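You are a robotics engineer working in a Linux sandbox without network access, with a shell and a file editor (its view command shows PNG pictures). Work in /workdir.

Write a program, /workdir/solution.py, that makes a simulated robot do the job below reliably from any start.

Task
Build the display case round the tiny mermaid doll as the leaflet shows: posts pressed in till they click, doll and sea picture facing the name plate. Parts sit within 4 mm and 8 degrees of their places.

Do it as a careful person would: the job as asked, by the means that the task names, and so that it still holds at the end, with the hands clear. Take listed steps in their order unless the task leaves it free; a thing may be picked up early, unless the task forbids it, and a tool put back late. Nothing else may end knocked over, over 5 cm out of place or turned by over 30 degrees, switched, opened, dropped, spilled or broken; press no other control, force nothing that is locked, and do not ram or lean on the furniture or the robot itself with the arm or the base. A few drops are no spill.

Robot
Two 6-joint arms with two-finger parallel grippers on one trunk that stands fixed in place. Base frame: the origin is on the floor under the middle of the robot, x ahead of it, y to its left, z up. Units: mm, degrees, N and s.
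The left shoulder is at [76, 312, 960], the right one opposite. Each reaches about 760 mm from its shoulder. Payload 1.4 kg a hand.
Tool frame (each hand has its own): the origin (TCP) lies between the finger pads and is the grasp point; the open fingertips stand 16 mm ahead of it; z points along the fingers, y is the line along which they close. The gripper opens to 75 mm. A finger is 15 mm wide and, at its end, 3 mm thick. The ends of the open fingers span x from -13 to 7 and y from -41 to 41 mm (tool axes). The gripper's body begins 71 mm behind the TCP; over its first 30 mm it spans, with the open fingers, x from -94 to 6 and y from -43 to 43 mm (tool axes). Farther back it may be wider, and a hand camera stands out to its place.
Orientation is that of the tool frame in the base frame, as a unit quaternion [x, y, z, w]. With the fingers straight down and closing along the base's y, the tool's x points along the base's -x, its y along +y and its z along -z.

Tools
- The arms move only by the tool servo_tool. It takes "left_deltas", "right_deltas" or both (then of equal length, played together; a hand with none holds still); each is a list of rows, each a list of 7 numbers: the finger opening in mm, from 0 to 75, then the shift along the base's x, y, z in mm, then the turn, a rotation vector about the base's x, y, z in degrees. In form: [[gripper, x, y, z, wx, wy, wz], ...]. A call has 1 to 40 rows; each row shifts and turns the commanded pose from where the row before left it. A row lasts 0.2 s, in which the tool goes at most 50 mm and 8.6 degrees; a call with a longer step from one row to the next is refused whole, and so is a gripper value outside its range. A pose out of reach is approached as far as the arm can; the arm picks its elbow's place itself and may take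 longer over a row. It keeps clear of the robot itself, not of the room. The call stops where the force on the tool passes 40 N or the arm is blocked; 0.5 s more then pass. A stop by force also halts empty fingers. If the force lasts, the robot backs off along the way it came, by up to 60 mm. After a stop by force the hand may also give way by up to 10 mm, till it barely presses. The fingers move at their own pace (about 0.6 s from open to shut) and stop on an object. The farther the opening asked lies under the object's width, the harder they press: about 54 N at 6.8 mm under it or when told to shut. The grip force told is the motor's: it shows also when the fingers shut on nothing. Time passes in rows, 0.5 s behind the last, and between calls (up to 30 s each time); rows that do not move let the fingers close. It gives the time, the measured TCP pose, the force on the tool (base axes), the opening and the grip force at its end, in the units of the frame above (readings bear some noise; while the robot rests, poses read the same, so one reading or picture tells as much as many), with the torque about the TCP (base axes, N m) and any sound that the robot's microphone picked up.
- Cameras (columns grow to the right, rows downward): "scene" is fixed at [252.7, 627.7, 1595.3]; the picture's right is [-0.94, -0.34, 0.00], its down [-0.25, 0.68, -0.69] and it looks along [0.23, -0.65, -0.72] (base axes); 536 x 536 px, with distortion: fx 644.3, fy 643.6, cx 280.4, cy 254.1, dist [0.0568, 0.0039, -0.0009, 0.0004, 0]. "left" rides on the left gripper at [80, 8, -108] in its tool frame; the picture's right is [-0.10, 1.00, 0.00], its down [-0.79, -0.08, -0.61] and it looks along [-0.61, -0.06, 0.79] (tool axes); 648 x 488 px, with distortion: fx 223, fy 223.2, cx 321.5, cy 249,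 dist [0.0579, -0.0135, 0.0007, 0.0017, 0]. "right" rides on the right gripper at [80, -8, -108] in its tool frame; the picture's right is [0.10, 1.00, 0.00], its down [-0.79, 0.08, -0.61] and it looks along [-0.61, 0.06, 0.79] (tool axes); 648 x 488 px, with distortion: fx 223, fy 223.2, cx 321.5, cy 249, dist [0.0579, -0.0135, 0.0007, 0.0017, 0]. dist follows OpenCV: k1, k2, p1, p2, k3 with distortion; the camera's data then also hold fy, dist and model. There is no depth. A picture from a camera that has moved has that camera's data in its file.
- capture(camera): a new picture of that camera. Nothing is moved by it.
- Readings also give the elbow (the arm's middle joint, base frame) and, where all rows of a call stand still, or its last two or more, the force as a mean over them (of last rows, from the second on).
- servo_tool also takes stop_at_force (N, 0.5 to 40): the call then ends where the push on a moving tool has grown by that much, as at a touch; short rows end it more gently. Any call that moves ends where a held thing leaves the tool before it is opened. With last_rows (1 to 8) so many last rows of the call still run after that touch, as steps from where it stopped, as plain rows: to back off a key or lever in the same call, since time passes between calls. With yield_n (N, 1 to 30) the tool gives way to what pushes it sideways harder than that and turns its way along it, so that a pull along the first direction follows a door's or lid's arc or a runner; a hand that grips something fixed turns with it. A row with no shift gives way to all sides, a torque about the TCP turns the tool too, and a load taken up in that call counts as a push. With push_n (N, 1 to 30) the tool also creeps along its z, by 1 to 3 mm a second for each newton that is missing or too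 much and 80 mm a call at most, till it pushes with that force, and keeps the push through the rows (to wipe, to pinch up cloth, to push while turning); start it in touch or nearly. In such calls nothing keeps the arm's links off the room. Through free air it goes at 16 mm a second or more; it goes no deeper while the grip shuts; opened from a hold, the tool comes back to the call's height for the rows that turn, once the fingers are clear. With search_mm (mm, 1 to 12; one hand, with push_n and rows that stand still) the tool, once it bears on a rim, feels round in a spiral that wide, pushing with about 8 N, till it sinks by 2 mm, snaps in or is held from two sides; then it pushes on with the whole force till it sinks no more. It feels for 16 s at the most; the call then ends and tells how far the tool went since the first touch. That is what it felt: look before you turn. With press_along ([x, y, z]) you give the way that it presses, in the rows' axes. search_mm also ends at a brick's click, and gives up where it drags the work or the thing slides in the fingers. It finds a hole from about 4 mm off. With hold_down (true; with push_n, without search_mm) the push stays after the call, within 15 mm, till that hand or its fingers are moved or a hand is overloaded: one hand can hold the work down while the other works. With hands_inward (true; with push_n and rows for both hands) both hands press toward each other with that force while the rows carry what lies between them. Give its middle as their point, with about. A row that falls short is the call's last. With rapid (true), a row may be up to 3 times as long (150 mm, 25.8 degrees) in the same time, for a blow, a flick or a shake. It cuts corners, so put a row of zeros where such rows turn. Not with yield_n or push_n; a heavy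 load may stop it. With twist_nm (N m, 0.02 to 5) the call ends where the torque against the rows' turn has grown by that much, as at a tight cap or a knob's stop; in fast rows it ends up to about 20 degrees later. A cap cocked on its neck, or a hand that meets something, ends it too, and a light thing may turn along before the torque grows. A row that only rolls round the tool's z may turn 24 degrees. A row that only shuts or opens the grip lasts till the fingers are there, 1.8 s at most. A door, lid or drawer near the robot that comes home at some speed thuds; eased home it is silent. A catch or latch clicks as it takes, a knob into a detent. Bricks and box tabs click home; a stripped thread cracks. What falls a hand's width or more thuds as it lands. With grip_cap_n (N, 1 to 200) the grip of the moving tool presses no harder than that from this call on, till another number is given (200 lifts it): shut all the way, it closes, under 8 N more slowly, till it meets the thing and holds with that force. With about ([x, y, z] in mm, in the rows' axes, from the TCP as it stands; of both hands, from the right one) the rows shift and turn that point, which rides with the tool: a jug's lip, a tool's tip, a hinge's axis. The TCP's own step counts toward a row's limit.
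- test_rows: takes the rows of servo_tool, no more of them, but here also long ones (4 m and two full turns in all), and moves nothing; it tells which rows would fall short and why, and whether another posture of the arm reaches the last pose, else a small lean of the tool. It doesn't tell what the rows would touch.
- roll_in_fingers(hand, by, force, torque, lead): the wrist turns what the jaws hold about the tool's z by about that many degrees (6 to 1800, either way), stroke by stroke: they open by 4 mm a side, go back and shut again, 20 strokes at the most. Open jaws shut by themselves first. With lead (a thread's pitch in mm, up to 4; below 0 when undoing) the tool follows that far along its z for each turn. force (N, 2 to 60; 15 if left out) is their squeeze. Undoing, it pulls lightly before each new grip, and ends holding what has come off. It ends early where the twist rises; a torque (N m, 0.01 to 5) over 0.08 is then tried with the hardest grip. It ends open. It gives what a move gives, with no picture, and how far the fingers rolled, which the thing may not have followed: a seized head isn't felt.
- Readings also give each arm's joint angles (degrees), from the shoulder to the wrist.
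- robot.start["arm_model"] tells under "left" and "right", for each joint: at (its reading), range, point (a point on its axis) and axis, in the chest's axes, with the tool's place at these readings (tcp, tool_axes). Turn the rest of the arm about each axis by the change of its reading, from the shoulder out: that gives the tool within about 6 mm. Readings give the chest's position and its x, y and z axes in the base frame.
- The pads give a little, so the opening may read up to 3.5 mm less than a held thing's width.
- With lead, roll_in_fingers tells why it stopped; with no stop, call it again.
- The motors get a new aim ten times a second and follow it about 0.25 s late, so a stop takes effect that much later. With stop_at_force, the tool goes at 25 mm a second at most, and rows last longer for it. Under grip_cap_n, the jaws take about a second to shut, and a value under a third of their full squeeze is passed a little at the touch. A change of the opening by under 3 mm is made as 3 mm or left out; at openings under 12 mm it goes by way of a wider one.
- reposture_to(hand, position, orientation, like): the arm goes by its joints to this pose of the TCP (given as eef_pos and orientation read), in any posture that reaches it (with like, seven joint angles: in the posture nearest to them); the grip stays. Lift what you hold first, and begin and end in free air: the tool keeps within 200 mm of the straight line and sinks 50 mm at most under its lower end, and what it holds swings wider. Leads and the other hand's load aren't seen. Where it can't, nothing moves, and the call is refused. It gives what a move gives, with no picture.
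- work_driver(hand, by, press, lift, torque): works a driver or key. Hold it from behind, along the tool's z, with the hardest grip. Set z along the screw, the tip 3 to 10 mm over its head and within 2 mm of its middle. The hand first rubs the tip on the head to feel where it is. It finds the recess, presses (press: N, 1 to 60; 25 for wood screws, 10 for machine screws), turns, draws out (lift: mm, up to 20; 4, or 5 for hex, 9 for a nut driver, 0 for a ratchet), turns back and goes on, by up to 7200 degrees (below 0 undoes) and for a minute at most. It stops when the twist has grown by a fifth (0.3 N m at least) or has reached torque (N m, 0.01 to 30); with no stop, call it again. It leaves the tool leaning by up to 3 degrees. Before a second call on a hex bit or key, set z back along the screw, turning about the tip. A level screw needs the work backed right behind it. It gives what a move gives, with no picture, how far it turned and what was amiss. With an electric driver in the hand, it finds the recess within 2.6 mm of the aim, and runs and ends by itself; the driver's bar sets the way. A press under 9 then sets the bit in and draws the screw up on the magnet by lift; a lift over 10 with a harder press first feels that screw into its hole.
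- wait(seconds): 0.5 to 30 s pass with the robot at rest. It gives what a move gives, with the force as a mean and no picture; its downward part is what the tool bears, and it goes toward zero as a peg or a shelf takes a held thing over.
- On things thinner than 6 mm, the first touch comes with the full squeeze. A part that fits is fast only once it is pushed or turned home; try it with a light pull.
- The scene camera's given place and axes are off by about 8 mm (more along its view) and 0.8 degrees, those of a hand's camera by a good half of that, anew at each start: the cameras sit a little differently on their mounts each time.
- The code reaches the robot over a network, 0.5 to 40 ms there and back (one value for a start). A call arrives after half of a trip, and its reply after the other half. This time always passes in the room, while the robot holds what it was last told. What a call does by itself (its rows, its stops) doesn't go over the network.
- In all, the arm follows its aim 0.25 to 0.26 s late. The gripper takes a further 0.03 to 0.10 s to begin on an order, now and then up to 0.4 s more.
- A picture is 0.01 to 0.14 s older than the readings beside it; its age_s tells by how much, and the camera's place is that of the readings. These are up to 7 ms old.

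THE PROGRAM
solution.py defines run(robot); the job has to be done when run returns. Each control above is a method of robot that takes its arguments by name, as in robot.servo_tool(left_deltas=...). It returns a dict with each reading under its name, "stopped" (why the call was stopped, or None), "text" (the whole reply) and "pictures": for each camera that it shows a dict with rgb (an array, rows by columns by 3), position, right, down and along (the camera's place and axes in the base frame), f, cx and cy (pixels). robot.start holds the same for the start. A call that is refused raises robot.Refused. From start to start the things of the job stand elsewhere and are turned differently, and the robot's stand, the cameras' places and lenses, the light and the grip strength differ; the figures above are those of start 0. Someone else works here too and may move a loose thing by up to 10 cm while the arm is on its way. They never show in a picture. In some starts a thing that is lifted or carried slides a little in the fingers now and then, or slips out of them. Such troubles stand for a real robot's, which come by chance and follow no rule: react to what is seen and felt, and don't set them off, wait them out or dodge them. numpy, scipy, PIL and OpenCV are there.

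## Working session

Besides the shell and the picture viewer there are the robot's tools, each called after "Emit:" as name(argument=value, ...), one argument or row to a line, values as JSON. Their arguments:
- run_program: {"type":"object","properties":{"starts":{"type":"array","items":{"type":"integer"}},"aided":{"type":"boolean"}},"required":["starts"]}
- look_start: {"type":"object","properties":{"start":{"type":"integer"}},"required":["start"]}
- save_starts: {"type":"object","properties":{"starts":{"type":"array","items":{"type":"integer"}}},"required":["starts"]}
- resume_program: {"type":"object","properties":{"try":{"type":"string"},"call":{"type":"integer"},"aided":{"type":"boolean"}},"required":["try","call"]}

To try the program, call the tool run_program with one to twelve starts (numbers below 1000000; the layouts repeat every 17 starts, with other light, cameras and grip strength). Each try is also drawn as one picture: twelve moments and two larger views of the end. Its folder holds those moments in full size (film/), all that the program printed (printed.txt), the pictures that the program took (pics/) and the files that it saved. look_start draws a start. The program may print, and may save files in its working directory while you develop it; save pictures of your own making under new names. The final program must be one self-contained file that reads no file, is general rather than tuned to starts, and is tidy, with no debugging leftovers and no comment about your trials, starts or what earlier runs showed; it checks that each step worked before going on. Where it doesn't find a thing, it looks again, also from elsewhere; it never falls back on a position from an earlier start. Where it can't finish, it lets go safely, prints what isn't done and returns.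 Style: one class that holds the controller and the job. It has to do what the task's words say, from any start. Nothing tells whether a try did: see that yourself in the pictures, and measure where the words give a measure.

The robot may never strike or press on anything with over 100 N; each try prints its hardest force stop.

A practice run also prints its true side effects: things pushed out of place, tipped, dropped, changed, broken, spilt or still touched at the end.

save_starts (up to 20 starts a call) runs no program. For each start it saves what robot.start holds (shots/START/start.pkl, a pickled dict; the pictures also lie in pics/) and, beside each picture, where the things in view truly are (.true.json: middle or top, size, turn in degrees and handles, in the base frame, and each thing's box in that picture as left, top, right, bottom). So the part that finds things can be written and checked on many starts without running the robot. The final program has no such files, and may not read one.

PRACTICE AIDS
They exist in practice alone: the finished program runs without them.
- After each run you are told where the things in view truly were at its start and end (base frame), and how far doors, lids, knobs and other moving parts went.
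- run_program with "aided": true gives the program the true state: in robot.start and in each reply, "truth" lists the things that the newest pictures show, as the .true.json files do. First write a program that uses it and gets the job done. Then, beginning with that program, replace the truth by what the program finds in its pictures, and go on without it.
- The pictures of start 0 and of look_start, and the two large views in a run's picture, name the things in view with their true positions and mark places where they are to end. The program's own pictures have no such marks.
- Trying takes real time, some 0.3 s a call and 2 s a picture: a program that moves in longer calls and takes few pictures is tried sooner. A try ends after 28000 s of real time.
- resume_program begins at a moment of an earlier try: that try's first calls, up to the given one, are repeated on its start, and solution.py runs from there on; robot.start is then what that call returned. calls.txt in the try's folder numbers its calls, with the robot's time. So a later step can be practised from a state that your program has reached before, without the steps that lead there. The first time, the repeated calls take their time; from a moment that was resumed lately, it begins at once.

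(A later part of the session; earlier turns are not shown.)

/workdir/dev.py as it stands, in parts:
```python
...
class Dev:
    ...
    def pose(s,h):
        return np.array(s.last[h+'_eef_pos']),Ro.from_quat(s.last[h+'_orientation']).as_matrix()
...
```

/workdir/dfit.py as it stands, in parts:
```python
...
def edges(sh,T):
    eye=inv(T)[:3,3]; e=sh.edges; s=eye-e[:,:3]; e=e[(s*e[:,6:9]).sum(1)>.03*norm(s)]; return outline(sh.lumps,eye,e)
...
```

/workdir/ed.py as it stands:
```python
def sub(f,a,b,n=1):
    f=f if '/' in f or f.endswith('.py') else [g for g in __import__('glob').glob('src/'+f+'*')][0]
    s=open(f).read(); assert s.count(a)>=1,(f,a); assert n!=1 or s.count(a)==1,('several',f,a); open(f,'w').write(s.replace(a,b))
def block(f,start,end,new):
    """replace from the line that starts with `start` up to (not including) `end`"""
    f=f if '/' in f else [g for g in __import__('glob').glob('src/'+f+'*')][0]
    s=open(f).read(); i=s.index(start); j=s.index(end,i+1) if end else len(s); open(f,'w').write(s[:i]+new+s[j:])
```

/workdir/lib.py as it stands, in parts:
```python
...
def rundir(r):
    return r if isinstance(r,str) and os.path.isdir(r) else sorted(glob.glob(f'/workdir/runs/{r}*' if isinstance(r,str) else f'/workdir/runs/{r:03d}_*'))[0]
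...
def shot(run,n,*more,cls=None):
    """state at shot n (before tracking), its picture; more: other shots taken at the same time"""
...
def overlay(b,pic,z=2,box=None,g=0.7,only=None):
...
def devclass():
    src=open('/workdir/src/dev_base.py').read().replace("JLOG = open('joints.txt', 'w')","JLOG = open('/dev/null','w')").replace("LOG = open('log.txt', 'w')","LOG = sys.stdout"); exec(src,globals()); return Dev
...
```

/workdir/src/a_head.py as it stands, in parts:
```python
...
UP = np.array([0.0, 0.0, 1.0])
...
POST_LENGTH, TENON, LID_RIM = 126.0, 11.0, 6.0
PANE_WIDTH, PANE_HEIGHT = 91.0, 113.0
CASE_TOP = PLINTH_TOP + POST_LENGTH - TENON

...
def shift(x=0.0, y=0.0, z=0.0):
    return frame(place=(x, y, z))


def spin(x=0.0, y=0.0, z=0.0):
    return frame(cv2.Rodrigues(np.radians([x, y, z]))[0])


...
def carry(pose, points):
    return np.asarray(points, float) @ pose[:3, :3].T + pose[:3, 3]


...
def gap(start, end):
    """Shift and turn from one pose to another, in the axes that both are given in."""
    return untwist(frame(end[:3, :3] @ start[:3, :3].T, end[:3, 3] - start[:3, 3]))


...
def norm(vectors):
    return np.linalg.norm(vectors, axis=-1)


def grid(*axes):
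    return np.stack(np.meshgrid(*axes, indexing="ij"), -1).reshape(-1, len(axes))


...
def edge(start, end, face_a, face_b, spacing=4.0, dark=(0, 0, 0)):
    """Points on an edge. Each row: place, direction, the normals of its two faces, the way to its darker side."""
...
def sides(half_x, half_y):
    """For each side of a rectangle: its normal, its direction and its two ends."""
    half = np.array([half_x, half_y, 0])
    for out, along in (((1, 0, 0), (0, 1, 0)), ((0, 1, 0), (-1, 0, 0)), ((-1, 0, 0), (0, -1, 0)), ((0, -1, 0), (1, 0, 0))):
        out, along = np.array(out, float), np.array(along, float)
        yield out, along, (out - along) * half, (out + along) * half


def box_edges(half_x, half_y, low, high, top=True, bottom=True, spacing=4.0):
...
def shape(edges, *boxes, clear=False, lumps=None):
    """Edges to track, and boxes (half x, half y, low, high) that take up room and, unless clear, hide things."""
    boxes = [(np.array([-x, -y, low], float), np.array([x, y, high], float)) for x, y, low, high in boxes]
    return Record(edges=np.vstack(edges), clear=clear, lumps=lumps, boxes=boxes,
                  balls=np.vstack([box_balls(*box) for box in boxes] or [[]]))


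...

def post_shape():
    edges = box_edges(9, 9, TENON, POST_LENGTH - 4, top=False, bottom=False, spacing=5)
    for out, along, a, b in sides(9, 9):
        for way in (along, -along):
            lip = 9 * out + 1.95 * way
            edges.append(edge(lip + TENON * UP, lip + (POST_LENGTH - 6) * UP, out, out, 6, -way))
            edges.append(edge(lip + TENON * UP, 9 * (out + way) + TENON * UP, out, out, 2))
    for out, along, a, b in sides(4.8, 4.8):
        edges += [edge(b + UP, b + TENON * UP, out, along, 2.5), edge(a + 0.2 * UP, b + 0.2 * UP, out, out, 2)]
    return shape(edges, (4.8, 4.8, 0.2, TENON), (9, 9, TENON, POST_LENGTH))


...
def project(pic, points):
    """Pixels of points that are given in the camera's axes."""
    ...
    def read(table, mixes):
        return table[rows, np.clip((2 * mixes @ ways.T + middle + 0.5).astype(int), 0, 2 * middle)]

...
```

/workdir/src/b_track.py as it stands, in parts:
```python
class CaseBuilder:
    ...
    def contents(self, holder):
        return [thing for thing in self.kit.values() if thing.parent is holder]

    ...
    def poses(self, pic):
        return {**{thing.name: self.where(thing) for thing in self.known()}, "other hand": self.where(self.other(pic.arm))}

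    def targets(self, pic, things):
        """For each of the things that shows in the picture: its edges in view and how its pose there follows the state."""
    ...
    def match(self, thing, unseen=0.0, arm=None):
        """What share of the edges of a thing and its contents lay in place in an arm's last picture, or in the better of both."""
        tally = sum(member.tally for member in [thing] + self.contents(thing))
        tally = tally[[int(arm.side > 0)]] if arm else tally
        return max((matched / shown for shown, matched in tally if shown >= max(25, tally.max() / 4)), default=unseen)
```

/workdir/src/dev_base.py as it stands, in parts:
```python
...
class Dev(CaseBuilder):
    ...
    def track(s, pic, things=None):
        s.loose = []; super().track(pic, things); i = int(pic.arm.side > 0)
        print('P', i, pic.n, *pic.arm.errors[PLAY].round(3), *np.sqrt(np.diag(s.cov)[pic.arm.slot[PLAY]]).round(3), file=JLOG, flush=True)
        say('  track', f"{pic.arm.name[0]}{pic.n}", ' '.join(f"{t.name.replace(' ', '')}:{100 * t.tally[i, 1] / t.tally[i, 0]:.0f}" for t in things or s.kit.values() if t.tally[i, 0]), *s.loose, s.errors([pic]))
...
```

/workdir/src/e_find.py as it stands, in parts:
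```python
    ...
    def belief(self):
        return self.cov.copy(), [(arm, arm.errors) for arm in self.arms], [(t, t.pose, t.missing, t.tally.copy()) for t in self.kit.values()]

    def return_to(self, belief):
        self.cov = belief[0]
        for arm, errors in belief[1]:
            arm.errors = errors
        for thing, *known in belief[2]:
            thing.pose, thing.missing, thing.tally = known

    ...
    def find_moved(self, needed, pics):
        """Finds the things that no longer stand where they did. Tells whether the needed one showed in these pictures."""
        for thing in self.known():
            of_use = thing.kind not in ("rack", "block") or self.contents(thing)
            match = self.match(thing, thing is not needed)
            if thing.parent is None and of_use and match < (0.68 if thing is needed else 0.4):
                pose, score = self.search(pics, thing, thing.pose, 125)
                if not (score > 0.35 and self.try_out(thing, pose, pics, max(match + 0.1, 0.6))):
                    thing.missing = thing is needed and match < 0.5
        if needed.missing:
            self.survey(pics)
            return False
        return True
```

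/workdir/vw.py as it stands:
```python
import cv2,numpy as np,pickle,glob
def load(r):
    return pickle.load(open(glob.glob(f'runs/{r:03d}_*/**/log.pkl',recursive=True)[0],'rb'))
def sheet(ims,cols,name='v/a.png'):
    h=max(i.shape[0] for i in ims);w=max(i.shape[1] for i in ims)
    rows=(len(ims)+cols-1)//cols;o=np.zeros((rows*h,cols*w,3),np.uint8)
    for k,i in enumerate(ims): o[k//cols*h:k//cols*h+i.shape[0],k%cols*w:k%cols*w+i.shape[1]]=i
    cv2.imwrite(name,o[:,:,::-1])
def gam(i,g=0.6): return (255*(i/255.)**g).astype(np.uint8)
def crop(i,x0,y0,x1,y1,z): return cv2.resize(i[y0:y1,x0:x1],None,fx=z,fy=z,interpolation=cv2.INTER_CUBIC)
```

```bash
cd /workdir && cat src/dev_base.py src/dev_t.py sm.py lg.sh clean.sh mk2.sh; df -h /workdir | tail -1
```

```text
import zlib, pickle, os, sys, time, traceback
np.set_printoptions(precision=2, suppress=True, linewidth=200)
LOG = open('log.txt', 'w')
JLOG = open('joints.txt', 'w')
def say(*a): print(*a, file=LOG, flush=True)
class Spy:
    def __init__(s, robot): s.r = robot; s.start = robot.start; s.truth = robot.start.get('truth')
    def __getattr__(s, n): return getattr(s.r, n)
    def capture(s, **k):
        r = s.r.capture(**k); s.truth = r.get('truth'); return r
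TN = {'plinth': 'case plinth', 'lid': 'case lid', 'doll': 'tiny mermaid doll', 'block': 'post block', 'rack': 'slotted block', 'post': 'grooved post', 'pane': 'clear pane', 'backdrop': 'sea backdrop'}
MID = {'plinth': 11, 'lid': 19.5, 'doll': 48.5, 'block': 9, 'rack': 10, 'post': 63, 'pane': 56.5, 'backdrop': 56.5}
class Dev(CaseBuilder):
    shots = 0; base = 0; seen = None; last_truth = []
    def __init__(s, robot): super().__init__(Spy(robot))
    def state(s): return {k: v for k, v in s.__dict__.items() if k not in ('robot', 'reading')}
    def snap(s, arm):
        pic = super().snap(arm); s.shots += 1; pic.n = s.shots; pic.call = s.robot._n + s.base; pic.truth = s.robot.truth
        st = s.state(); sh = [(t, t.shape) for t in s.kit.values()]
        for t, _ in sh: t.shape = None
        open(f'shot{pic.n:03d}.pkl', 'wb').write(zlib.compress(pickle.dumps((st, {k: v for k, v in pic.__dict__.items() if k not in ('soft', 'maps', 'claimed', 'rgb')} | {'png': cv2.imencode('.png', pic.rgb)[1]})), 1))
        for t, x in sh: t.shape = x
        s.seen = s.seen or {}; s.last_truth = (s.last_truth + [t for t in pic.truth or [] if t['name'] == 'grooved post' and t['centre'][2] > 802])[-12:]
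        for t in pic.truth or []:
            if t['name'] in [TN[k] for k in KIT] + ['sea backdrop']:
                o = s.seen.get(t['name'])
                if o and norm(np.subtract(o['centre'], t['centre'])) > 6 and not any(a.held and TN[a.held.kind] == t["name"] or a.opening == 0 and not a.held for a in s.arms): say('TRUE MOVE', t['name'], o['centre'], o['yaw'], '->', t['centre'], t['yaw'], t['tilt'])
                s.seen[t['name']] = t
        return pic
    def errors(s, pics):
        out = []; T = [t for p in pics for t in p.truth or []]
        if not T or s.plinth.missing or 'case plinth' not in s.seen: return ''
        tp = s.seen['case plinth']; TP = shift(*tp['centre'][:2], TABLE) @ spin(z=tp['yaw'])
        B = min((s.where(s.plinth) @ spin(z=k) for k in (0, 90, 180, 270)), key=lambda P: abs(heading(inv(TP) @ P))); fix = TP @ inv(B)
        for t in s.known():
            c = [u for u in T if u['name'] == TN[t.kind]]
            if not c or (t.kind in ('post', 'pane') and not t.tally.any()): continue
            P = fix @ s.where(t); m = carry(P, (0, 0, MID[t.kind])); u = min(c, key=lambda u: norm(m - u['centre'])); d = m - u['centre']
            dy = wrap(heading(P) - u['yaw'], {'doll': 360, 'backdrop': 360, 'rack': 180, 'block': 180, 'pane': 180}.get(t.kind, 90))
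            if norm(d) > (4 if t.parent and t.parent.is_arm else 6) or (abs(dy) > 5 and u['tilt'] < 20): out.append(f"{t.name}{d.round()}y{dy:.0f}t{u['tilt']}")
        return ' OFF ' + ' '.join(out) if out else ''
    def track(s, pic, things=None):
        s.loose = []; super().track(pic, things); i = int(pic.arm.side > 0)
        print('P', i, pic.n, *pic.arm.errors[PLAY].round(3), *np.sqrt(np.diag(s.cov)[pic.arm.slot[PLAY]]).round(3), file=JLOG, flush=True)
        say('  track', f"{pic.arm.name[0]}{pic.n}", ' '.join(f"{t.name.replace(' ', '')}:{100 * t.tally[i, 1] / t.tally[i, 0]:.0f}" for t in things or s.kit.values() if t.tally[i, 0]), *s.loose, s.errors([pic]))
    def fit_or_doubt(s, pic, targets, doubt):
        r = super().fit_or_doubt(pic, targets, doubt)
        if r.prior is not s.cov: s.loose.append('LOOSE:' + (targets[0].thing.name + str(r.change[targets[0].thing.slot].round().astype(int)) if len(targets) == 1 else 'all'))
        return r
    def command(s, arm, rows):
        r = super().command(arm, rows)
        print('J', arm.name[0], *np.r_[s.arms[0].joints, s.arms[1].joints].round(2), file=JLOG, flush=True)
        extra = [l for l in s.reading['text'].split('\n') if not l.startswith(('left_', 'right_', 'time', 'chest', 'left joints', 'right joints', 'stops so far', 'truth'))]
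        say(f"   #{s.robot._n + s.base} t={s.reading['time']} {arm.name[0]} n={len(rows)} p={s.where(arm)[:3,3].round(1)} lag={gap(arm.told, arm.aim).round(1)} F={arm.force} w={arm.width}")
        if extra or r: say('TEXT', *extra, r or '')
        return r
    def do_step(s, name, *a):
        s.checkpoint(name.replace(' ', '_')); say('=====', name, s.reading['time']); super().do_step(name, *a)
    def checkpoint(s, name):
        pickle.dump(s.state(), open(f'ck_{name}.pkl', 'wb')); say('CHECKPOINT', name, 'call', s.robot._n + s.base)
def resume(robot, path, call, cls=None):
    b = (cls or Dev).__new__(cls or Dev); b.__dict__.update(pickle.load(open('/workdir/runs/' + path, 'rb'))); b.robot = Spy(robot); b.reading = robot.start; b.base = call - 1
    for t in b.kit.values(): t.shape = SHAPES[t.kind]
    for a in b.arms:
        j = a.joints; b.read_arm(a); assert np.abs(j - a.joints).max() < 1, 'wrong resume point'
    return b
def gripinfo(g):
    z = g[:3, 2]; az = np.degrees(np.arctan2(-g[0, 1], g[1, 1]))
    return f"az{az:.0f} ln{np.degrees(np.arctan2(z[0]*np.cos(np.radians(az))+z[1]*np.sin(np.radians(az)),-z[2])):.0f} x{g[0,3]:.0f} z{g[2,3]:.0f}"
def fmt(x):
    if isinstance(x, Record):
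        if hasattr(x, 'grip'): return f"[{x.thing.name} {x.arm.name} {gripinfo(x.grip)} rooms {np.round(x.rooms)} clear {x.clear:.0f} worth {x.worth:.1f}]"
        return getattr(x, 'name', None) or f"pic{getattr(x, 'n', '')}"
    if isinstance(x, np.ndarray): return f'{x[:3, 3].round(1)}y{heading(x):.0f}' if x.shape == (4, 4) else str(x) if x.size < 8 else f'<{x.shape}>'
    if isinstance(x, (float, np.floating)): return f'{x:.2f}'
    if isinstance(x, (list, tuple)): return '(' + ','.join(map(fmt, x)) + ')' if len(x) < 9 else '<list>'
    if isinstance(x, dict): return '<dict>'
    return getattr(x, '__name__', None) or str(x)
def traced(name):
    f = getattr(CaseBuilder, name)
    def g(s, *a, **k):
        plan = a[0] if a and isinstance(a[0], Record) and hasattr(a[0], 'grip') else None
        t0 = time.process_time(); r = f(s, *a, **k)
        say(f'{name}({",".join(map(fmt, a[bool(plan):]))}) -> {fmt(r)} cpu{time.process_time() - t0:.0f}', 'astray ' + str(s.astray(plan).round(1)) if plan else '')
        return r
    setattr(Dev, name, g)
for n in 'choose route viewpoint pick lift align seat_post sink place seen_in_place arrange_rack bring slide_rack search try_out close_look find_moved seek let_go refit'.split():
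    if hasattr(CaseBuilder, n): traced(n)
def verdict(b):
    T = b.robot.capture(camera='scene').get('truth')
    if not T: return
    T = T + b.last_truth
    for a in b.arms: T = T + [t for t in b.robot.capture(camera=a.name).get('truth') if not any(u['centre'] == t['centre'] for u in T)]
    tp = [t for t in T if t['name'] == 'case plinth'][0]; TP = shift(*tp['centre'][:2], TABLE) @ spin(z=tp['yaw']); out = []; ok = True
    for name, kind, place in STEPS:
        G = TP @ place; m = carry(G, (0, 0, MID[kind])); c = [u for u in T if u['name'] == TN[kind]]
        if not c: out.append(name + ' unseen'); continue
        u = min(c, key=lambda u: norm(m - u['centre'])); d = carry(inv(G), u['centre']) - (0, 0, MID[kind]); dy = wrap(u['yaw'] - heading(G), {'doll': 360, 'backdrop': 360, 'pane': 180}.get(kind, 90))
        bad = norm(d) > 3.5 or abs(dy) > 7 or u['tilt'] > 5; ok &= not bad
        if bad or norm(d) > 1.8 or abs(dy) > 2.5 or u['tilt'] > 1: out.append(f"{name}{d.round(1)}y{dy:.0f}t{u['tilt']}")
    say('VERDICT', 'PASS' if ok else 'FAIL', *out); print('VERDICT', 'PASS' if ok else 'FAIL', *out)
def run(robot):
    b = Dev(robot)
    try: b.run()
    except Exception: say('CRASH', traceback.format_exc()); raise
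    say('END', b.reading['time'], sum(t.built for t in b.kit.values())); verdict(b)

class Tester(Dev):
    """fakes moves (by shifting the belief) and drops (by opening the fingers)"""
    moves = {}; drops = {}; step = None
    def do_step(s, name, *a):
        s.step = name; super().do_step(name, *a)
    def look_at(s, part):
        k = (s.step, 'plinth' if s.root(part).is_arm and s.astray_xy(part) else part.kind)
        if k in s.moves:
            t = s.plinth if k[1] == 'plinth' else s.root(part); d = s.moves.pop(k); say('FAKE MOVE', t.name, d)
            t.pose = t.pose @ shift(*d[:2]) @ spin(z=d[2])
        return super().look_at(part)
    def astray_xy(s, part): return norm(gap(s.where(part), s.where(s.plinth))[:2]) < 90
    def lift(s, plan):
        if s.step in s.drops:
            h = s.drops.pop(s.step); follow = s.follow
            def cut(arm, postures, rest=2):
                z = chain(arm.side, postures)[0][:, 2, 3]; follow(arm, postures[z < z[0] + h], rest); say('FAKE DROP', h)
                s.set_fingers(arm, 40); s.set_fingers(arm, 0); del s.follow
            s.follow = cut
        return super().lift(plan)
    def state(s): return {k: v for k, v in super().state().items() if k != 'follow'}
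def run(robot):
    b = Tester(robot); y = robot.start['left_eef_pos'][1]; k = int(abs(y * 10)) % 2
    b.moves = {('left back post', 'post'): (44, 0, 0), ('right back post', 'plinth'): (-30, 40, 15), ('sea backdrop', 'backdrop'): (0, 45, 0), ('doll', 'doll'): (50, -60, 70),
               ('right front post', 'plinth'): (60, -70, -20), ('left pane', 'pane'): (-60, -50, 10), ('front pane', 'plinth'): (20, 20, 0), ('lid', 'lid'): (-70, 30, 25)}
    b.drops = {'doll': 20, 'lid': 60, 'left front post': 5, 'right pane': 5}
    try: b.run()
    except Exception: say('CRASH', traceback.format_exc()); raise
    say('END', b.reading['time'], sum(t.built for t in b.kit.values())); verdict(b)
# sm.py RUN : one line per step
import sys,glob,re
for d in sorted(glob.glob(f'runs/{sys.argv[1]}*')):
    print('##',d); line=''; n=0
    for l in open(d+'/log.txt'):
        ok='-> True' in l
        if l.startswith('====='): print(line); line=l[6:].strip()+': '
        elif l.startswith('pick('): line+='P' if ok else 'p'
        elif l.startswith(('seat_','sink')): line+='S' if ok else 's'
        elif l.startswith('slide_rack'): line+='R' if ok else 'r'
        elif l.startswith('seen_in'): line+='V' if ok else 'v'
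        elif l.startswith('lift') and not ok: line+='l'
        elif l.startswith('find_moved') and not ok: line+='m'
        elif l.startswith('search'): line+='?'
        elif l.startswith('close_look'): line+='c'
        elif l.startswith('route') and '-> None' in l: line+='x'
        elif l.startswith('choose') and '-> None' in l: line+='-'
        elif l.startswith('  track'): line+='o'*(' OFF ' in l)+'L'*('LOOSE' in l)
        elif l.startswith('TEXT') and 'snap' not in l and 'click' not in l: line+=' ['+l[5:70].strip()+'] '
        elif l.startswith('FAKE'): line+=' <'+l[5:].strip()+'> '
        elif l.startswith(('TRUE','END','VERD','CRASH')): line+='\n   '+l.strip()[:200]+'\n   '
    print(line)
#!/bin/bash
# lg.sh RUN : condensed log
for d in runs/$1*; do echo "## $d"; grep -v '^  track\|^   #\|^route\|^viewpoint\|^CHECK' $d/log.txt | cut -c1-${2:-170}; done
#!/bin/bash
rm -rf /workdir/runs/*/pics; df -h /workdir | tail -1
#!/bin/bash
cd /workdir; cat $(ls src/[a-y]_*.py) "$@" > solution.py; python3 -m py_compile solution.py
/dev/vda        252G  9.0G   73G  11% /
```

```bash
cd /workdir && sed -n 398,425p src/a_head.py; cat lib.py; cat ed.py; cat ov.py; python3 sm.py 027 | grep -v ': PSV$' | cut -c1-300
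```

```text
    "rack": shape(box_edges(53.1, 84.1, 0, 19.8), (53, 84, 0, 20)),
    "lid": shape(box_edges(65.85, 65.85, 0.5, 13.9), (66, 66, 0, 14), (11, 11, 14, 39)),
    "doll": doll_shape(),
    "post": post_shape(),
    "pane": pane_shape(True),
    "backdrop": pane_shape(False),
}


# The things that stand on the table, and the parts in the holders: name, kind, holder and pose.
KIT = ("plinth", "doll", "lid", "rack", "block")
HELD = [(f"post {k}", "post", "block", shift(x, y, 6.5)) for k, (x, y) in enumerate(grid((-22, 22), (-28, 28)))]
HELD += [(f"pane {k}", "pane", "rack", shift(0, y, 4.8)) for k, y in enumerate((-67.5, -22.5, 22.5))]
HELD += [("backdrop", "backdrop", "rack", shift(0, 67.5, 4.8))]


def probes(colour, points, normals=(0, 0, 0)):
    """Points that show a colour, if they have a normal only toward that side."""
    points = np.asarray(points, float).reshape(-1, 3)
    return Record(colour=colour, points=points, normals=np.broadcast_to(normals, points.shape).astype(float))


def border(half_x, half_y, height):
    return np.vstack([np.linspace(a, b, 4, endpoint=False) for _, _, a, b in sides(half_x, half_y)]) + height * UP


def doll_probes():
    lumps, ways = SHAPES["doll"].lumps, Rotation.random(40, random_state=1).apply(UP)
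import zlib,glob,pickle,os,sys,json,time
exec(''.join(open(f).read() for f in sorted(glob.glob('/workdir/src/[a-y]_*.py'))))
np.set_printoptions(precision=2, suppress=True, linewidth=200)
from vw import sheet,crop,gam
def rundir(r):
    return r if isinstance(r,str) and os.path.isdir(r) else sorted(glob.glob(f'/workdir/runs/{r}*' if isinstance(r,str) else f'/workdir/runs/{r:03d}_*'))[0]
def layout(s):
    T={}
    for c in ['scene','left','right']:
        for t in json.load(open(f'/workdir/shots/{s}/pics/000_{c}.true.json'))['things']:
            if t['name']!='doll': T.setdefault(t['name'],[]).append(t)
    return T
def offline(s,cls=None):
    st=pickle.load(open(f'/workdir/shots/{s}/start.pkl','rb')); b=(cls or CaseBuilder)(Record(start=st)); T=layout(s)
    P=lambda t: shift(*t['centre'][:2],TABLE)@spin(z=t['yaw']); g=lambda n:P(T[n][0]); k=b.kit
    for n,p in dict(plinth=g('case plinth'),lid=g('case lid'),doll=g('tiny mermaid doll'),block=g('post block') if 'post block' in T else g('case plinth')@shift(134,50),rack=g('sea backdrop')@shift(0,-67.5)).items():
        b.stand(k[n],p,.3)
    for t in k.values(): t.front_known=True
    for a in b.arms:
        pic=picture(st['pictures'][a.name]); pic.arm=a; b.mask_hand(pic); a.view=pic
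    return b
def gripinfo(g):
    z=g[:3,2]; az=np.degrees(np.arctan2(-g[0,1],g[1,1]))
    return f"az{az:.0f} ln{np.degrees(np.arctan2(z[0]*np.cos(np.radians(az))+z[1]*np.sin(np.radians(az)),-z[2])):.0f} x{g[0,3]:.0f} z{g[2,3]:.0f}"
def rawshot(run,n):
    d=open(f'{run}/shot{n:03d}.pkl','rb').read(); st,p=pickle.loads(d if d[0]==0x80 else zlib.decompress(d))
    if 'rgb' not in p: p['rgb']=cv2.imdecode(p.pop('png'),1)
    return st,p
def revive(p):
    pic=Record(**p); pic.soft=cv2.GaussianBlur(16*np.sqrt(pic.rgb.astype(np.float32)+4),(0,0),.5); pic.maps={}; pic.claimed=0*pic.masked
    return pic
def shot(run,n,*more,cls=None):
    """state at shot n (before tracking), its picture; more: other shots taken at the same time"""
    run=rundir(run); st,p=rawshot(run,n); b=(cls or CaseBuilder).__new__(cls or CaseBuilder); b.__dict__.update(st)
    for a in b.arms: a.trail=getattr(a,'trail',np.zeros(6))
    for t in b.kit.values(): t.shape=SHAPES[t.kind]; t.tally=getattr(t,'tally',np.zeros((2,2)))
    pics=[revive(p)]
    for m in more:
        q=revive(rawshot(run,m)[1]); q.arm=b.arms[q.arm.side>0]; pics.append(q)
    return (b,*pics)
def overlay(b,pic,z=2,box=None,g=0.7,only=None):
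    im=cv2.resize(gam(pic.rgb,g),None,fx=z,fy=z,interpolation=cv2.INTER_CUBIC)
    for tg in b.targets(pic,b.known()):
        if only is not None and tg.thing.name not in only: continue
        P=tg.pose_of(None); px=project(pic,carry(P,tg.edges[:,:3])); _,pl,st=edge_peaks(pic,P,tg.edges,1,tg.tinted)
        for p,ok in zip(px,((np.abs(pl)<.8)*trust(st)).max(1)>.25):
            cv2.circle(im,tuple(((p+.5)*z).astype(int)),1,(0,255,0) if ok else (255,0,0),-1)
    if box: im=im[box[1]*z:box[3]*z,box[0]*z:box[2]*z]
    return im
def devclass():
    src=open('/workdir/src/dev_base.py').read().replace("JLOG = open('joints.txt', 'w')","JLOG = open('/dev/null','w')").replace("LOG = open('log.txt', 'w')","LOG = sys.stdout"); exec(src,globals()); return Dev
def ck(run,name,cls=None):
    b=(cls or CaseBuilder).__new__(cls or CaseBuilder); b.__dict__.update(pickle.load(open(f'{rundir(run)}/ck_{name}.pkl','rb')))
    for t in b.kit.values(): t.shape=SHAPES[t.kind]
    for a in b.arms: a.trail=getattr(a,'trail',np.zeros(6))
    return b
def sub(f,a,b,n=1):
    f=f if '/' in f or f.endswith('.py') else [g for g in __import__('glob').glob('src/'+f+'*')][0]
    s=open(f).read(); assert s.count(a)>=1,(f,a); assert n!=1 or s.count(a)==1,('several',f,a); open(f,'w').write(s.replace(a,b))
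def block(f,start,end,new):
    """replace from the line that starts with `start` up to (not including) `end`"""
    f=f if '/' in f else [g for g in __import__('glob').glob('src/'+f+'*')][0]
    s=open(f).read(); i=s.index(start); j=s.index(end,i+1) if end else len(s); open(f,'w').write(s[:i]+new+s[j:])
# ov.py RUN n [m] : track and overlay
from lib import *
r=sys.argv[1]; ns=[int(a) for a in sys.argv[2:]]
b,*pics=shot(r,*ns[::-1])
if not os.environ.get('NT'): [b.track(p) for p in pics]
print({t.name:' '.join(f'{m:.0f}/{n:.0f}' for n,m in t.tally) for t in b.kit.values() if t.tally.any()})
z=int(os.environ.get('Z',2)); box=eval(os.environ.get('BOX','None'))
sheet([overlay(b,p,z,box) for p in pics[::-1]],1 if not box else 2)
## runs/027_start28
??? [left hand out of reach, approached as far as the arm can: row 18] ???????c??c??c??c?
right back post 179.1: LPSV
sea backdrop 227.0: -----PLLLLoLooLooooLooooLooRoo?LpPLLLLLSV
doll 341.9: LLLPLLLSV
left front post 387.0: LLLPLLLLsLSV
right front post 480.4: ?ooLPSV
left pane 544.0: L?LLPLLLSV
right pane 605.4: PoLoLSV
front pane 665.7: ?LPLLRpppppppp
   END 740.5 8
   
   VERDICT FAIL sea backdrop[ 1.4 -1.2 -0.5]y0t0 front pane[49.6 49.8 -0.5]y-90t0 lid[  93.8  194.1 -131.5]y0t0
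   
## runs/027_start32
??? [left hand out of reach, approached as far as the arm can: row 18] ????c??c??c??c?
left back post 101.6: PssLSLV
right back post 216.7: LPLLsSV
sea backdrop 283.2: LPLLLLLRLLPSLV
doll 376.2: LLPSV
left front post 424.4: PLLsSV
right front post 504.4: PLLSV
left pane 555.9: LPoLSV
right pane 623.1: ?LPoLLoLLSV
front pane 673.2: LLLLPLRLLPSV
lid 750.0: oLoLoooPoooo?LLSoLoV
   END 814.1 10
   
   VERDICT PASS
   
## runs/027_start39
??????c?o?cL??c??c?
left back post 97.5: LPLLLsLSV
right back post 174.2: PLSV
sea backdrop 223.3: PLRLPLLSV
doll 329.6: LPSLV
left front post 389.2: LLPLLSLV
left pane 494.4: LPoLSV
right pane 550.5: PLSV
front pane 612.9: LLLPLLRPSV
lid 689.3: LP?SV
   END 751.9 10
   
   VERDICT PASS
   
## runs/027_start40
??????????c??c??c?L?c?
left back post 105.8: PoLLSV
right back post 165.2: ?PLLsLSV
sea backdrop 234.2: -L?LPLLLLRL?LPLLLLLScLV
doll 352.0: LPSV
left front post 400.1: PoLoooooSoLoV
right front post 453.9: oo?oooLooPoooooLoooSooV
left pane 502.9: oo?oLoL?c?oL?coL?oL?c?o?c?o?c?o?c?oL?c?o?c?oL?c?o?c?o?c?o?c?oL
   END 750.9 6
   
   VERDICT FAIL left pane[ -2.  109.7 -17.5]y-78t0 right pane[-46.  199.7 -17.5]y-78t0 front pane[-142.1  -37.3  -17.5]y12t5 lid[  93.6  195.  -131.5]y0t0
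   
## runs/027_start41
???????c?o?c??c??c?
right back post 158.7: PoSV
sea backdrop 203.8: PLSV
doll 261.8: LPSV
left front post 307.8: PLSV
right front post 360.4: LPLLLLLLSLV
left pane 405.2: LLPLLLLLLSV
right pane 454.6: LPSV
front pane 508.3: PoooLSV
lid 560.1: P?SV
   END 627.5 10
   
   VERDICT PASS
   
## runs/027_start42
??? [left hand out of reach, approached as far as the arm can: row 18] ????c??c??c??c?
left back post 95.0: PoooooosoooooooosoLSLV
right back post 220.7: LPLSV
sea backdrop 267.0: -----LPLLLLLRLLPLLSV
doll 358.6: LPsSV
left front post 425.0: PLsLSV
right front post 513.5: PsoLLSoLV
left pane 586.7: ?PSV
right pane 641.5: ?LPooLoLLLLLLLLLLSV
front pane 705.1: LPLRPSV
lid 783.7: LPL?SV
   END 841.7 10
   
   VERDICT PASS
   
```

```bash
cd /workdir && cp -r src src_v5 && python3 - <<'E'
from ed import *
sub('a_head','''def post_shape():''','''def rack_shape():
    slots = [edge(a + middle, b + middle, UP, UP, 5, -out) for middle in grid((0,), SLOTS, (19.8,)) for out, _, a, b in sides(47, 2.05) if out[1]]
    return shape(box_edges(53.1, 84.1, 0, 19.8) + slots, (53, 84, 0, 20))


def post_shape():''')
sub('a_head','"rack": shape(box_edges(53.1, 84.1, 0, 19.8), (53, 84, 0, 20)),','"rack": rack_shape(),')
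sub('a_head','PANE_WIDTH, PANE_HEIGHT = 91.0, 113.0\n','PANE_WIDTH, PANE_HEIGHT, SLOTS = 91.0, 113.0, (-67.5, -22.5, 22.5, 67.5)\n')
sub('a_head','enumerate((-67.5, -22.5, 22.5))]','enumerate(SLOTS[:3])]')
sub('a_head','shift(0, 67.5, 4.8))]','shift(0, SLOTS[3], 4.8))]')
sub('b_track','''        """What share of the edges of a thing and its contents lay in place in an arm's last picture, or in the better of both."""
        tally = sum(member.tally for member in [thing] + self.contents(thing))
''','''        """What share of the edges of a thing and its opaque contents lay in place in an arm's last picture, or in the better of both."""
        tally = thing.tally + sum(member.tally for member in self.contents(thing) if not member.shape.clear)
''')
E
grep -n "LOOSE:rack" runs/027_start40/log.txt | head; grep -n "rack:" runs/027_start40/log.txt | sed -n '1,200p' | awk '{for(i=1;i<=NF;i++) if($i ~ /^rack:/) printf "%s=%s ", $3, $i}'; echo
```

```text
291:  track r73 plinth:78 lid:88 rack:74 post0:87 post1:70 post2:87 post3:84 pane0:69 pane1:41 pane2:38 backdrop:79 LOOSE:rack[-1 -1  0  0  0  0] LOOSE:backdrop[ 0  0  0 -2  0  0] 
467:  track l129 plinth:84 doll:71 lid:85 rack:71 block:78 post0:77 post2:63 post3:85 pane0:21 pane1:0 pane2:78 backdrop:93 LOOSE:rack[  0 -14   0   0   0   0]  OFF rack[-14.  -1.   0.]y1t0 pane 0[-14.  -1.   0.]y0t5 pane 1[-13.   0.   0.]y0t0 pane 2[-14.  -0.   0.]y1t0
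578:  track l152 rack:63 pane0:2 pane1:5 pane2:1 LOOSE:rack[-11  -3   0   0   0   8]  OFF rack[-30.  29.   0.]y-90t0 pane 0[ -4. -32.   0.]y-90t0 pane 1[-7. 10.  0.]y-90t0 pane 2[-10.  65.  -1.]y-90t0
579:  track r153 rack:82 pane0:32 pane1:34 pane2:24 LOOSE:rack[-6 -3  0  0  0  1]  OFF rack[-36.  26.   0.]y-89t0 pane 0[ -9. -35.   0.]y-89t0 pane 1[-12.   7.   0.]y-89t0 pane 2[-16.  62.  -1.]y-89t0
l15=rack:67 r18=rack:90 r21=rack:92 r23=rack:91 l24=rack:58 r25=rack:91 l26=rack:59 r27=rack:93 l28=rack:60 r29=rack:92 l30=rack:55 r31=rack:87 l32=rack:97 r33=rack:73 l34=rack:95 l35=rack:95 r36=rack:77 l37=rack:94 r38=rack:80 l39=rack:89 r40=rack:80 l41=rack:91 r42=rack:71 l43=rack:93 r44=rack:78 l45=rack:91 r46=rack:79 l47=rack:95 r48=rack:79 l49=rack:89 r50=rack:80 l51=rack:88 r52=rack:80 l53=rack:73 r54=rack:80 l53=rack:74 r54=rack:80 l55=rack:58 l56=rack:57 r57=rack:82 l58=rack:45 r59=rack:67 l60=rack:48 r61=rack:54 l62=rack:58 r63=rack:80 l64=rack:52 r65=rack:97 l66=rack:50 r67=rack:100 l68=rack:41 r69=rack:100 l70=rack:38 r71=rack:100 l72=rack:74 r73=rack:74 l72=rack:70 r73=rack:70 l74=rack:72 l75=rack:75 r76=rack:79 l77=rack:77 r78=rack:79 r80=rack:80 r82=rack:81 r84=rack:81 r86=rack:81 r88=rack:80 r90=rack:80 r92=rack:82 r94=rack:79 r96=rack:80 r98=rack:83 r100=rack:77 r102=rack:77 r104=rack:84 l105=rack:72 r106=rack:85 l107=rack:76 l108=rack:73 r109=rack:78 l110=rack:78 r111=rack:82 l112=rack:79 r113=rack:84 l114=rack:81 r115=rack:83 l116=rack:82 r117=rack:86 l118=rack:82 r119=rack:81 l120=rack:76 r121=rack:85 r123=rack:78 r126=rack:73 r128=rack:78 l129=rack:71 r130=rack:62 l131=rack:57 r132=rack:61 l133=rack:59 r134=rack:62 l135=rack:76 r136=rack:57 r138=rack:58 r138=rack:64 r141=rack:58 r143=rack:66 l144=rack:88 r145=rack:60 l146=rack:87 r147=rack:64 l148=rack:83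 r149=rack:58 l150=rack:85 r151=rack:63 l152=rack:55 r153=rack:59 l152=rack:63 r153=rack:82 l155=rack:38 l157=rack:76 l159=rack:77 l161=rack:75 l163=rack:74 l165=rack:77 l167=rack:81 l169=rack:79 l171=rack:79 l173=rack:77 l175=rack:80 l177=rack:72 
```

```bash
cd /workdir && cat > t41.py <<'E'
from lib import *
D=devclass()
run='027_start40'
ims=[]
for n in (21,49,64,80,110,129):
    b,pic=shot(run,n,cls=D); b.robot=None
    b.track(pic)
    r=b.kit['rack']; tg=b.targets(pic,[r])[0]; px=project(pic,carry(tg.pose_of(None),tg.edges[:,:3])); c=px.mean(0).astype(int)
    x0=int(np.clip(c[0]-100,0,448)); y0=int(np.clip(c[1]-80,0,328))
    ims.append(overlay(b,pic,3,(x0,y0,x0+200,y0+160),only=['rack']))
sheet(ims,3)
E
python3 t41.py
```

```text
  track r21 plinth:92 doll:83 lid:93 rack:86 block:71 post0:54 post1:68 post3:71 pane0:68 pane1:64 pane2:40 backdrop:96 
  track l49 plinth:87 lid:100 rack:85 block:61 post0:88 post1:81 post2:71 post3:71 pane1:58 pane2:43 backdrop:47 
  track l64 plinth:54 lid:40 rack:72 post1:27 post3:41 pane0:58 pane1:56 pane2:28 backdrop:71 LOOSE:pane 0[ 0  0  0 -2  0  0] 
  track r80 plinth:78 lid:92 rack:90 post0:86 post1:74 post2:88 post3:88 pane0:78 pane1:39 pane2:49 backdrop:67 
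  track l110 plinth:92 doll:64 lid:87 rack:84 block:86 post0:43 post1:59 post2:60 pane0:77 pane1:59 pane2:71 backdrop:33 
  track l129 plinth:85 doll:65 lid:90 rack:76 block:79 post0:76 post2:63 post3:87 pane0:10 pane1:58 pane2:76 backdrop:93 LOOSE:pane 1[0 0 0 1 0 0] 
```

View /workdir/v/a.png

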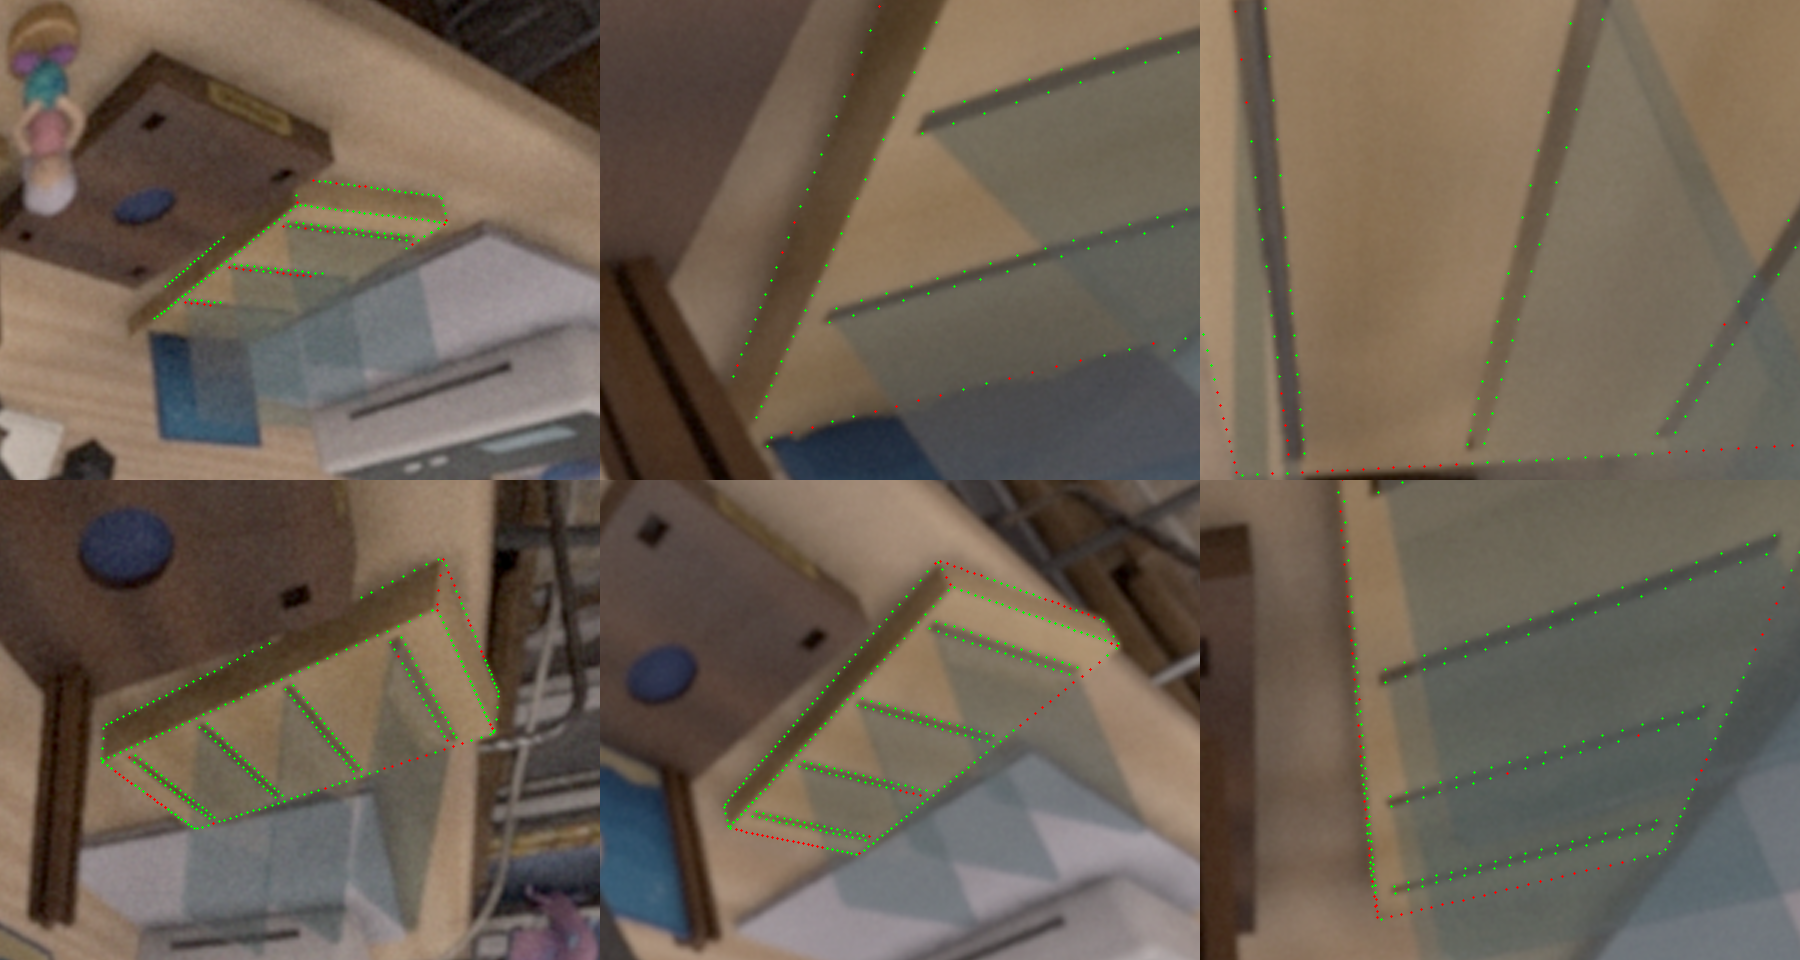

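```bash
cd /workdir && python3 - <<'E'
from ed import *
block('e_find','''        turns = {"plinth": (0, 90, 180, 270)''','''        best = min((poses[0]''','''        telling = thing.shape.lumps or any(not part.shape.clear for part in self.contents(thing))
        turns = (0,) if telling else range(0, 360, 180 if thing.kind == "rack" else 90)
''')
E
cat > t42.py <<'E'
# fake moves of the needed thing at each find_moved of a run; tests re-finding offline
from lib import *
import re
class T(CaseBuilder):
    def survey(s,pics): s.surveyed=True
rng=np.random.default_rng(int(os.environ.get('SEED',0)))
want=os.environ.get('K','rack')
for run in sys.argv[1:]:
    run=rundir(run); L=open(run+'/log.txt').read().split('\n'); step=None
    for l in L:
        if l.startswith('====='): step=l
        m=re.match(r'find_moved\((\w+),\(pic(\d+),pic(\d+)\)\) -> True',l)
        if not m or m[1]!=want: continue
        b,p2,p1=shot(run,int(m[3]),int(m[2]),cls=T); b.random=rng; b.surveyed=False
        t=b.kit[want]; bel=b.belief()
        for p in (p1,p2): b.track(p)
        true=t.pose; m0=b.match(t); out=[]
        for k in range(3):
            b.return_to(bel); b.cov=b.cov.copy(); b.surveyed=False
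            a=rng.uniform(0,6.3); r=rng.uniform(10,100); t.pose=shift(r*np.cos(a),r*np.sin(a))@t.pose@spin(z=rng.uniform(-15,15))
            for x in b.kit.values(): x.tally=np.zeros((2,2))
            for p in (p1,p2): b.track(p)
            m1=b.match(t); b.find_moved(t,[p1,p2]); e=gap(true,t.pose)
            out.append(f"r{r:.0f} m{m1:.2f}->"+('SURVEY' if b.surveyed else 'ok' if norm(e)<4 else f'WRONG{e[[0,1,5]].round()} {b.match(t):.2f}'))
        print(run[-11:],step[6:18],m[2],f'{m0:.2f}',*out,sep=' | ',flush=True)
E
(python3 t42.py 027_start28 027_start32 027_start39 > /tmp/a.txt 2>&1 &  python3 t42.py 027_start40 027_start41 027_start42 > /tmp/b.txt 2>&1; wait); cat /tmp/a.txt /tmp/b.txt
```

```text
027_start28 | sea backdrop | 47 | 0.74 | r43 m0.36->ok | r65 m0.24->ok | r41 m0.23->ok
027_start28 | sea backdrop | 74 | 0.83 | r95 m0.13->ok | r38 m0.15->ok | r91 m0.15->ok
027_start28 | sea backdrop | 76 | 0.86 | r20 m0.85->ok | r89 m0.15->ok | r100 m0.18->ok
027_start28 | left pane 54 | 164 | 0.71 | r20 m0.75->ok | r31 m0.19->ok | r71 m0.17->ok
027_start28 | right pane 6 | 189 | 0.93 | r40 m0.14->ok | r28 m0.20->ok | r73 m0.24->ok
027_start28 | front pane 6 | 216 | 0.89 | r36 m0.02->ok | r30 m0.60->ok | r90 m0.02->ok
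027_start28 | front pane 6 | 235 | 0.81 | r73 m0.47->ok | r57 m0.10->ok | r19 m0.81->ok
027_start28 | front pane 6 | 237 | 0.80 | r39 m0.18->ok | r75 m0.10->ok | r86 m0.11->ok
027_start28 | front pane 6 | 239 | 0.80 | r18 m0.79->ok | r83 m0.06->ok | r57 m0.13->ok
027_start28 | front pane 6 | 241 | 0.82 | r77 m0.20->ok | r45 m0.12->ok | r60 m0.12->ok
027_start28 | front pane 6 | 243 | 0.79 | r24 m0.20->ok | r73 m0.21->ok | r64 m0.13->ok
027_start28 | front pane 6 | 245 | 0.81 | r24 m0.20->ok | r37 m0.31->ok | r78 m0.02->ok
027_start28 | front pane 6 | 247 | 0.82 | r76 m0.30->ok | r38 m0.14->ok | r74 m0.23->ok
027_start28 | front pane 6 | 249 | 0.80 | r32 m0.21->ok | r67 m0.04->ok | r49 m0.55->ok
027_start32 | sea backdrop | 66 | 0.86 | r66 m0.14->ok | r13 m0.76->ok | r16 m0.68->ok
027_start32 | sea backdrop | 81 | 0.82 | r81 m0.31->ok | r36 m0.14->ok | r40 m0.52->ok
027_start32 | left pane 55 | 159 | 0.80 | r40 m0.21->ok | r54 m0.14->ok | r59 m0.25->ok
027_start32 | right pane 6 | 186 | 0.80 | r12 m0.80->ok | r54 m0.11->ok | r38 m0.11->ok
027_start32 | front pane 6 | 211 | 0.92 | r83 m0.12->ok | r40 m0.17->ok | r64 m0.02->ok
027_start32 | front pane 6 | 224 | 0.93 | r41 m0.41->ok | r99 m0.27->ok | r83 m0.09->ok
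027_start39 | sea backdrop | 52 | 0.91 | r64 m0.30->ok | r86 m0.18->ok | r76 m0.17->ok
027_start39 | sea backdrop | 67 | 0.88 | r53 m0.13->ok | r60 m0.46->ok | r73 m0.12->ok
027_start39 | left pane 49 | 145 | 1.00 | r86 m0.29->ok | r72 m0.03->ok | r47 m0.12->ok
027_start39 | right pane 5 | 170 | 0.92 | r58 m0.45->ok | r89 m0.03->ok | r87 m0.25->ok
027_start39 | front pane 6 | 199 | 0.94 | r82 m0.06->ok | r55 m0.43->ok | r16 m0.27->ok
027_start39 | front pane 6 | 210 | 0.96 | r25 m0.92->ok | r15 m0.93->ok | r34 m0.70->WRONG[ 4. 21. -0.] 0.70
027_start40 | sea backdrop | 53 | 0.85 | r59 m0.63->ok | r49 m0.49->ok | r17 m0.70->ok
027_start40 | sea backdrop | 72 | 0.76 | r68 m0.21->ok | r77 m0.18->ok | r70 m0.19->ok
027_start41 | sea backdrop | 44 | 0.96 | r89 m0.27->ok | r68 m0.66->ok | r100 m0.25->ok
027_start41 | left pane 40 | 118 | 0.89 | r30 m0.22->ok | r34 m0.03->ok | r89 m0.45->ok
027_start41 | right pane 4 | 143 | 0.88 | r94 m0.05->ok | r26 m0.71->WRONG[ 1. 26.  0.] 0.71 | r43 m0.65->ok
027_start41 | front pane 5 | 168 | 0.90 | r53 m0.11->ok | r80 m0.15->ok | r78 m0.15->ok
027_start42 | sea backdrop | 62 | 0.80 | r77 m0.23->ok | r50 m0.51->ok | r56 m0.10->ok
027_start42 | sea backdrop | 79 | 0.87 | r40 m0.65->ok | r41 m0.63->ok | r75 m0.25->ok
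027_start42 | left pane 58 | 185 | 0.73 | r89 m0.06->SURVEY | r34 m0.07->ok | r35 m0.11->ok
027_start42 | right pane 6 | 210 | 0.67 | r50 m0.12->ok | r45 m0.06->SURVEY | r40 m0.26->ok
027_start42 | front pane 7 | 237 | 0.75 | r32 m0.03->ok | r33 m0.04->ok | r83 m0.15->ok
027_start42 | front pane 7 | 252 | 0.99 | r26 m0.52->WRONG[-25.   0.   2.] 0.75 | r78 m0.21->ok | r21 m0.96->ok
```

```bash
cd /workdir && python3 - <<'E'
from ed import *
sub('e_find','match < (0.68 if thing is needed else 0.4)','match < (0.76 if thing is needed else 0.4)')
E
./mk2.sh src/dev_base.py
```

```text
(no output)
```

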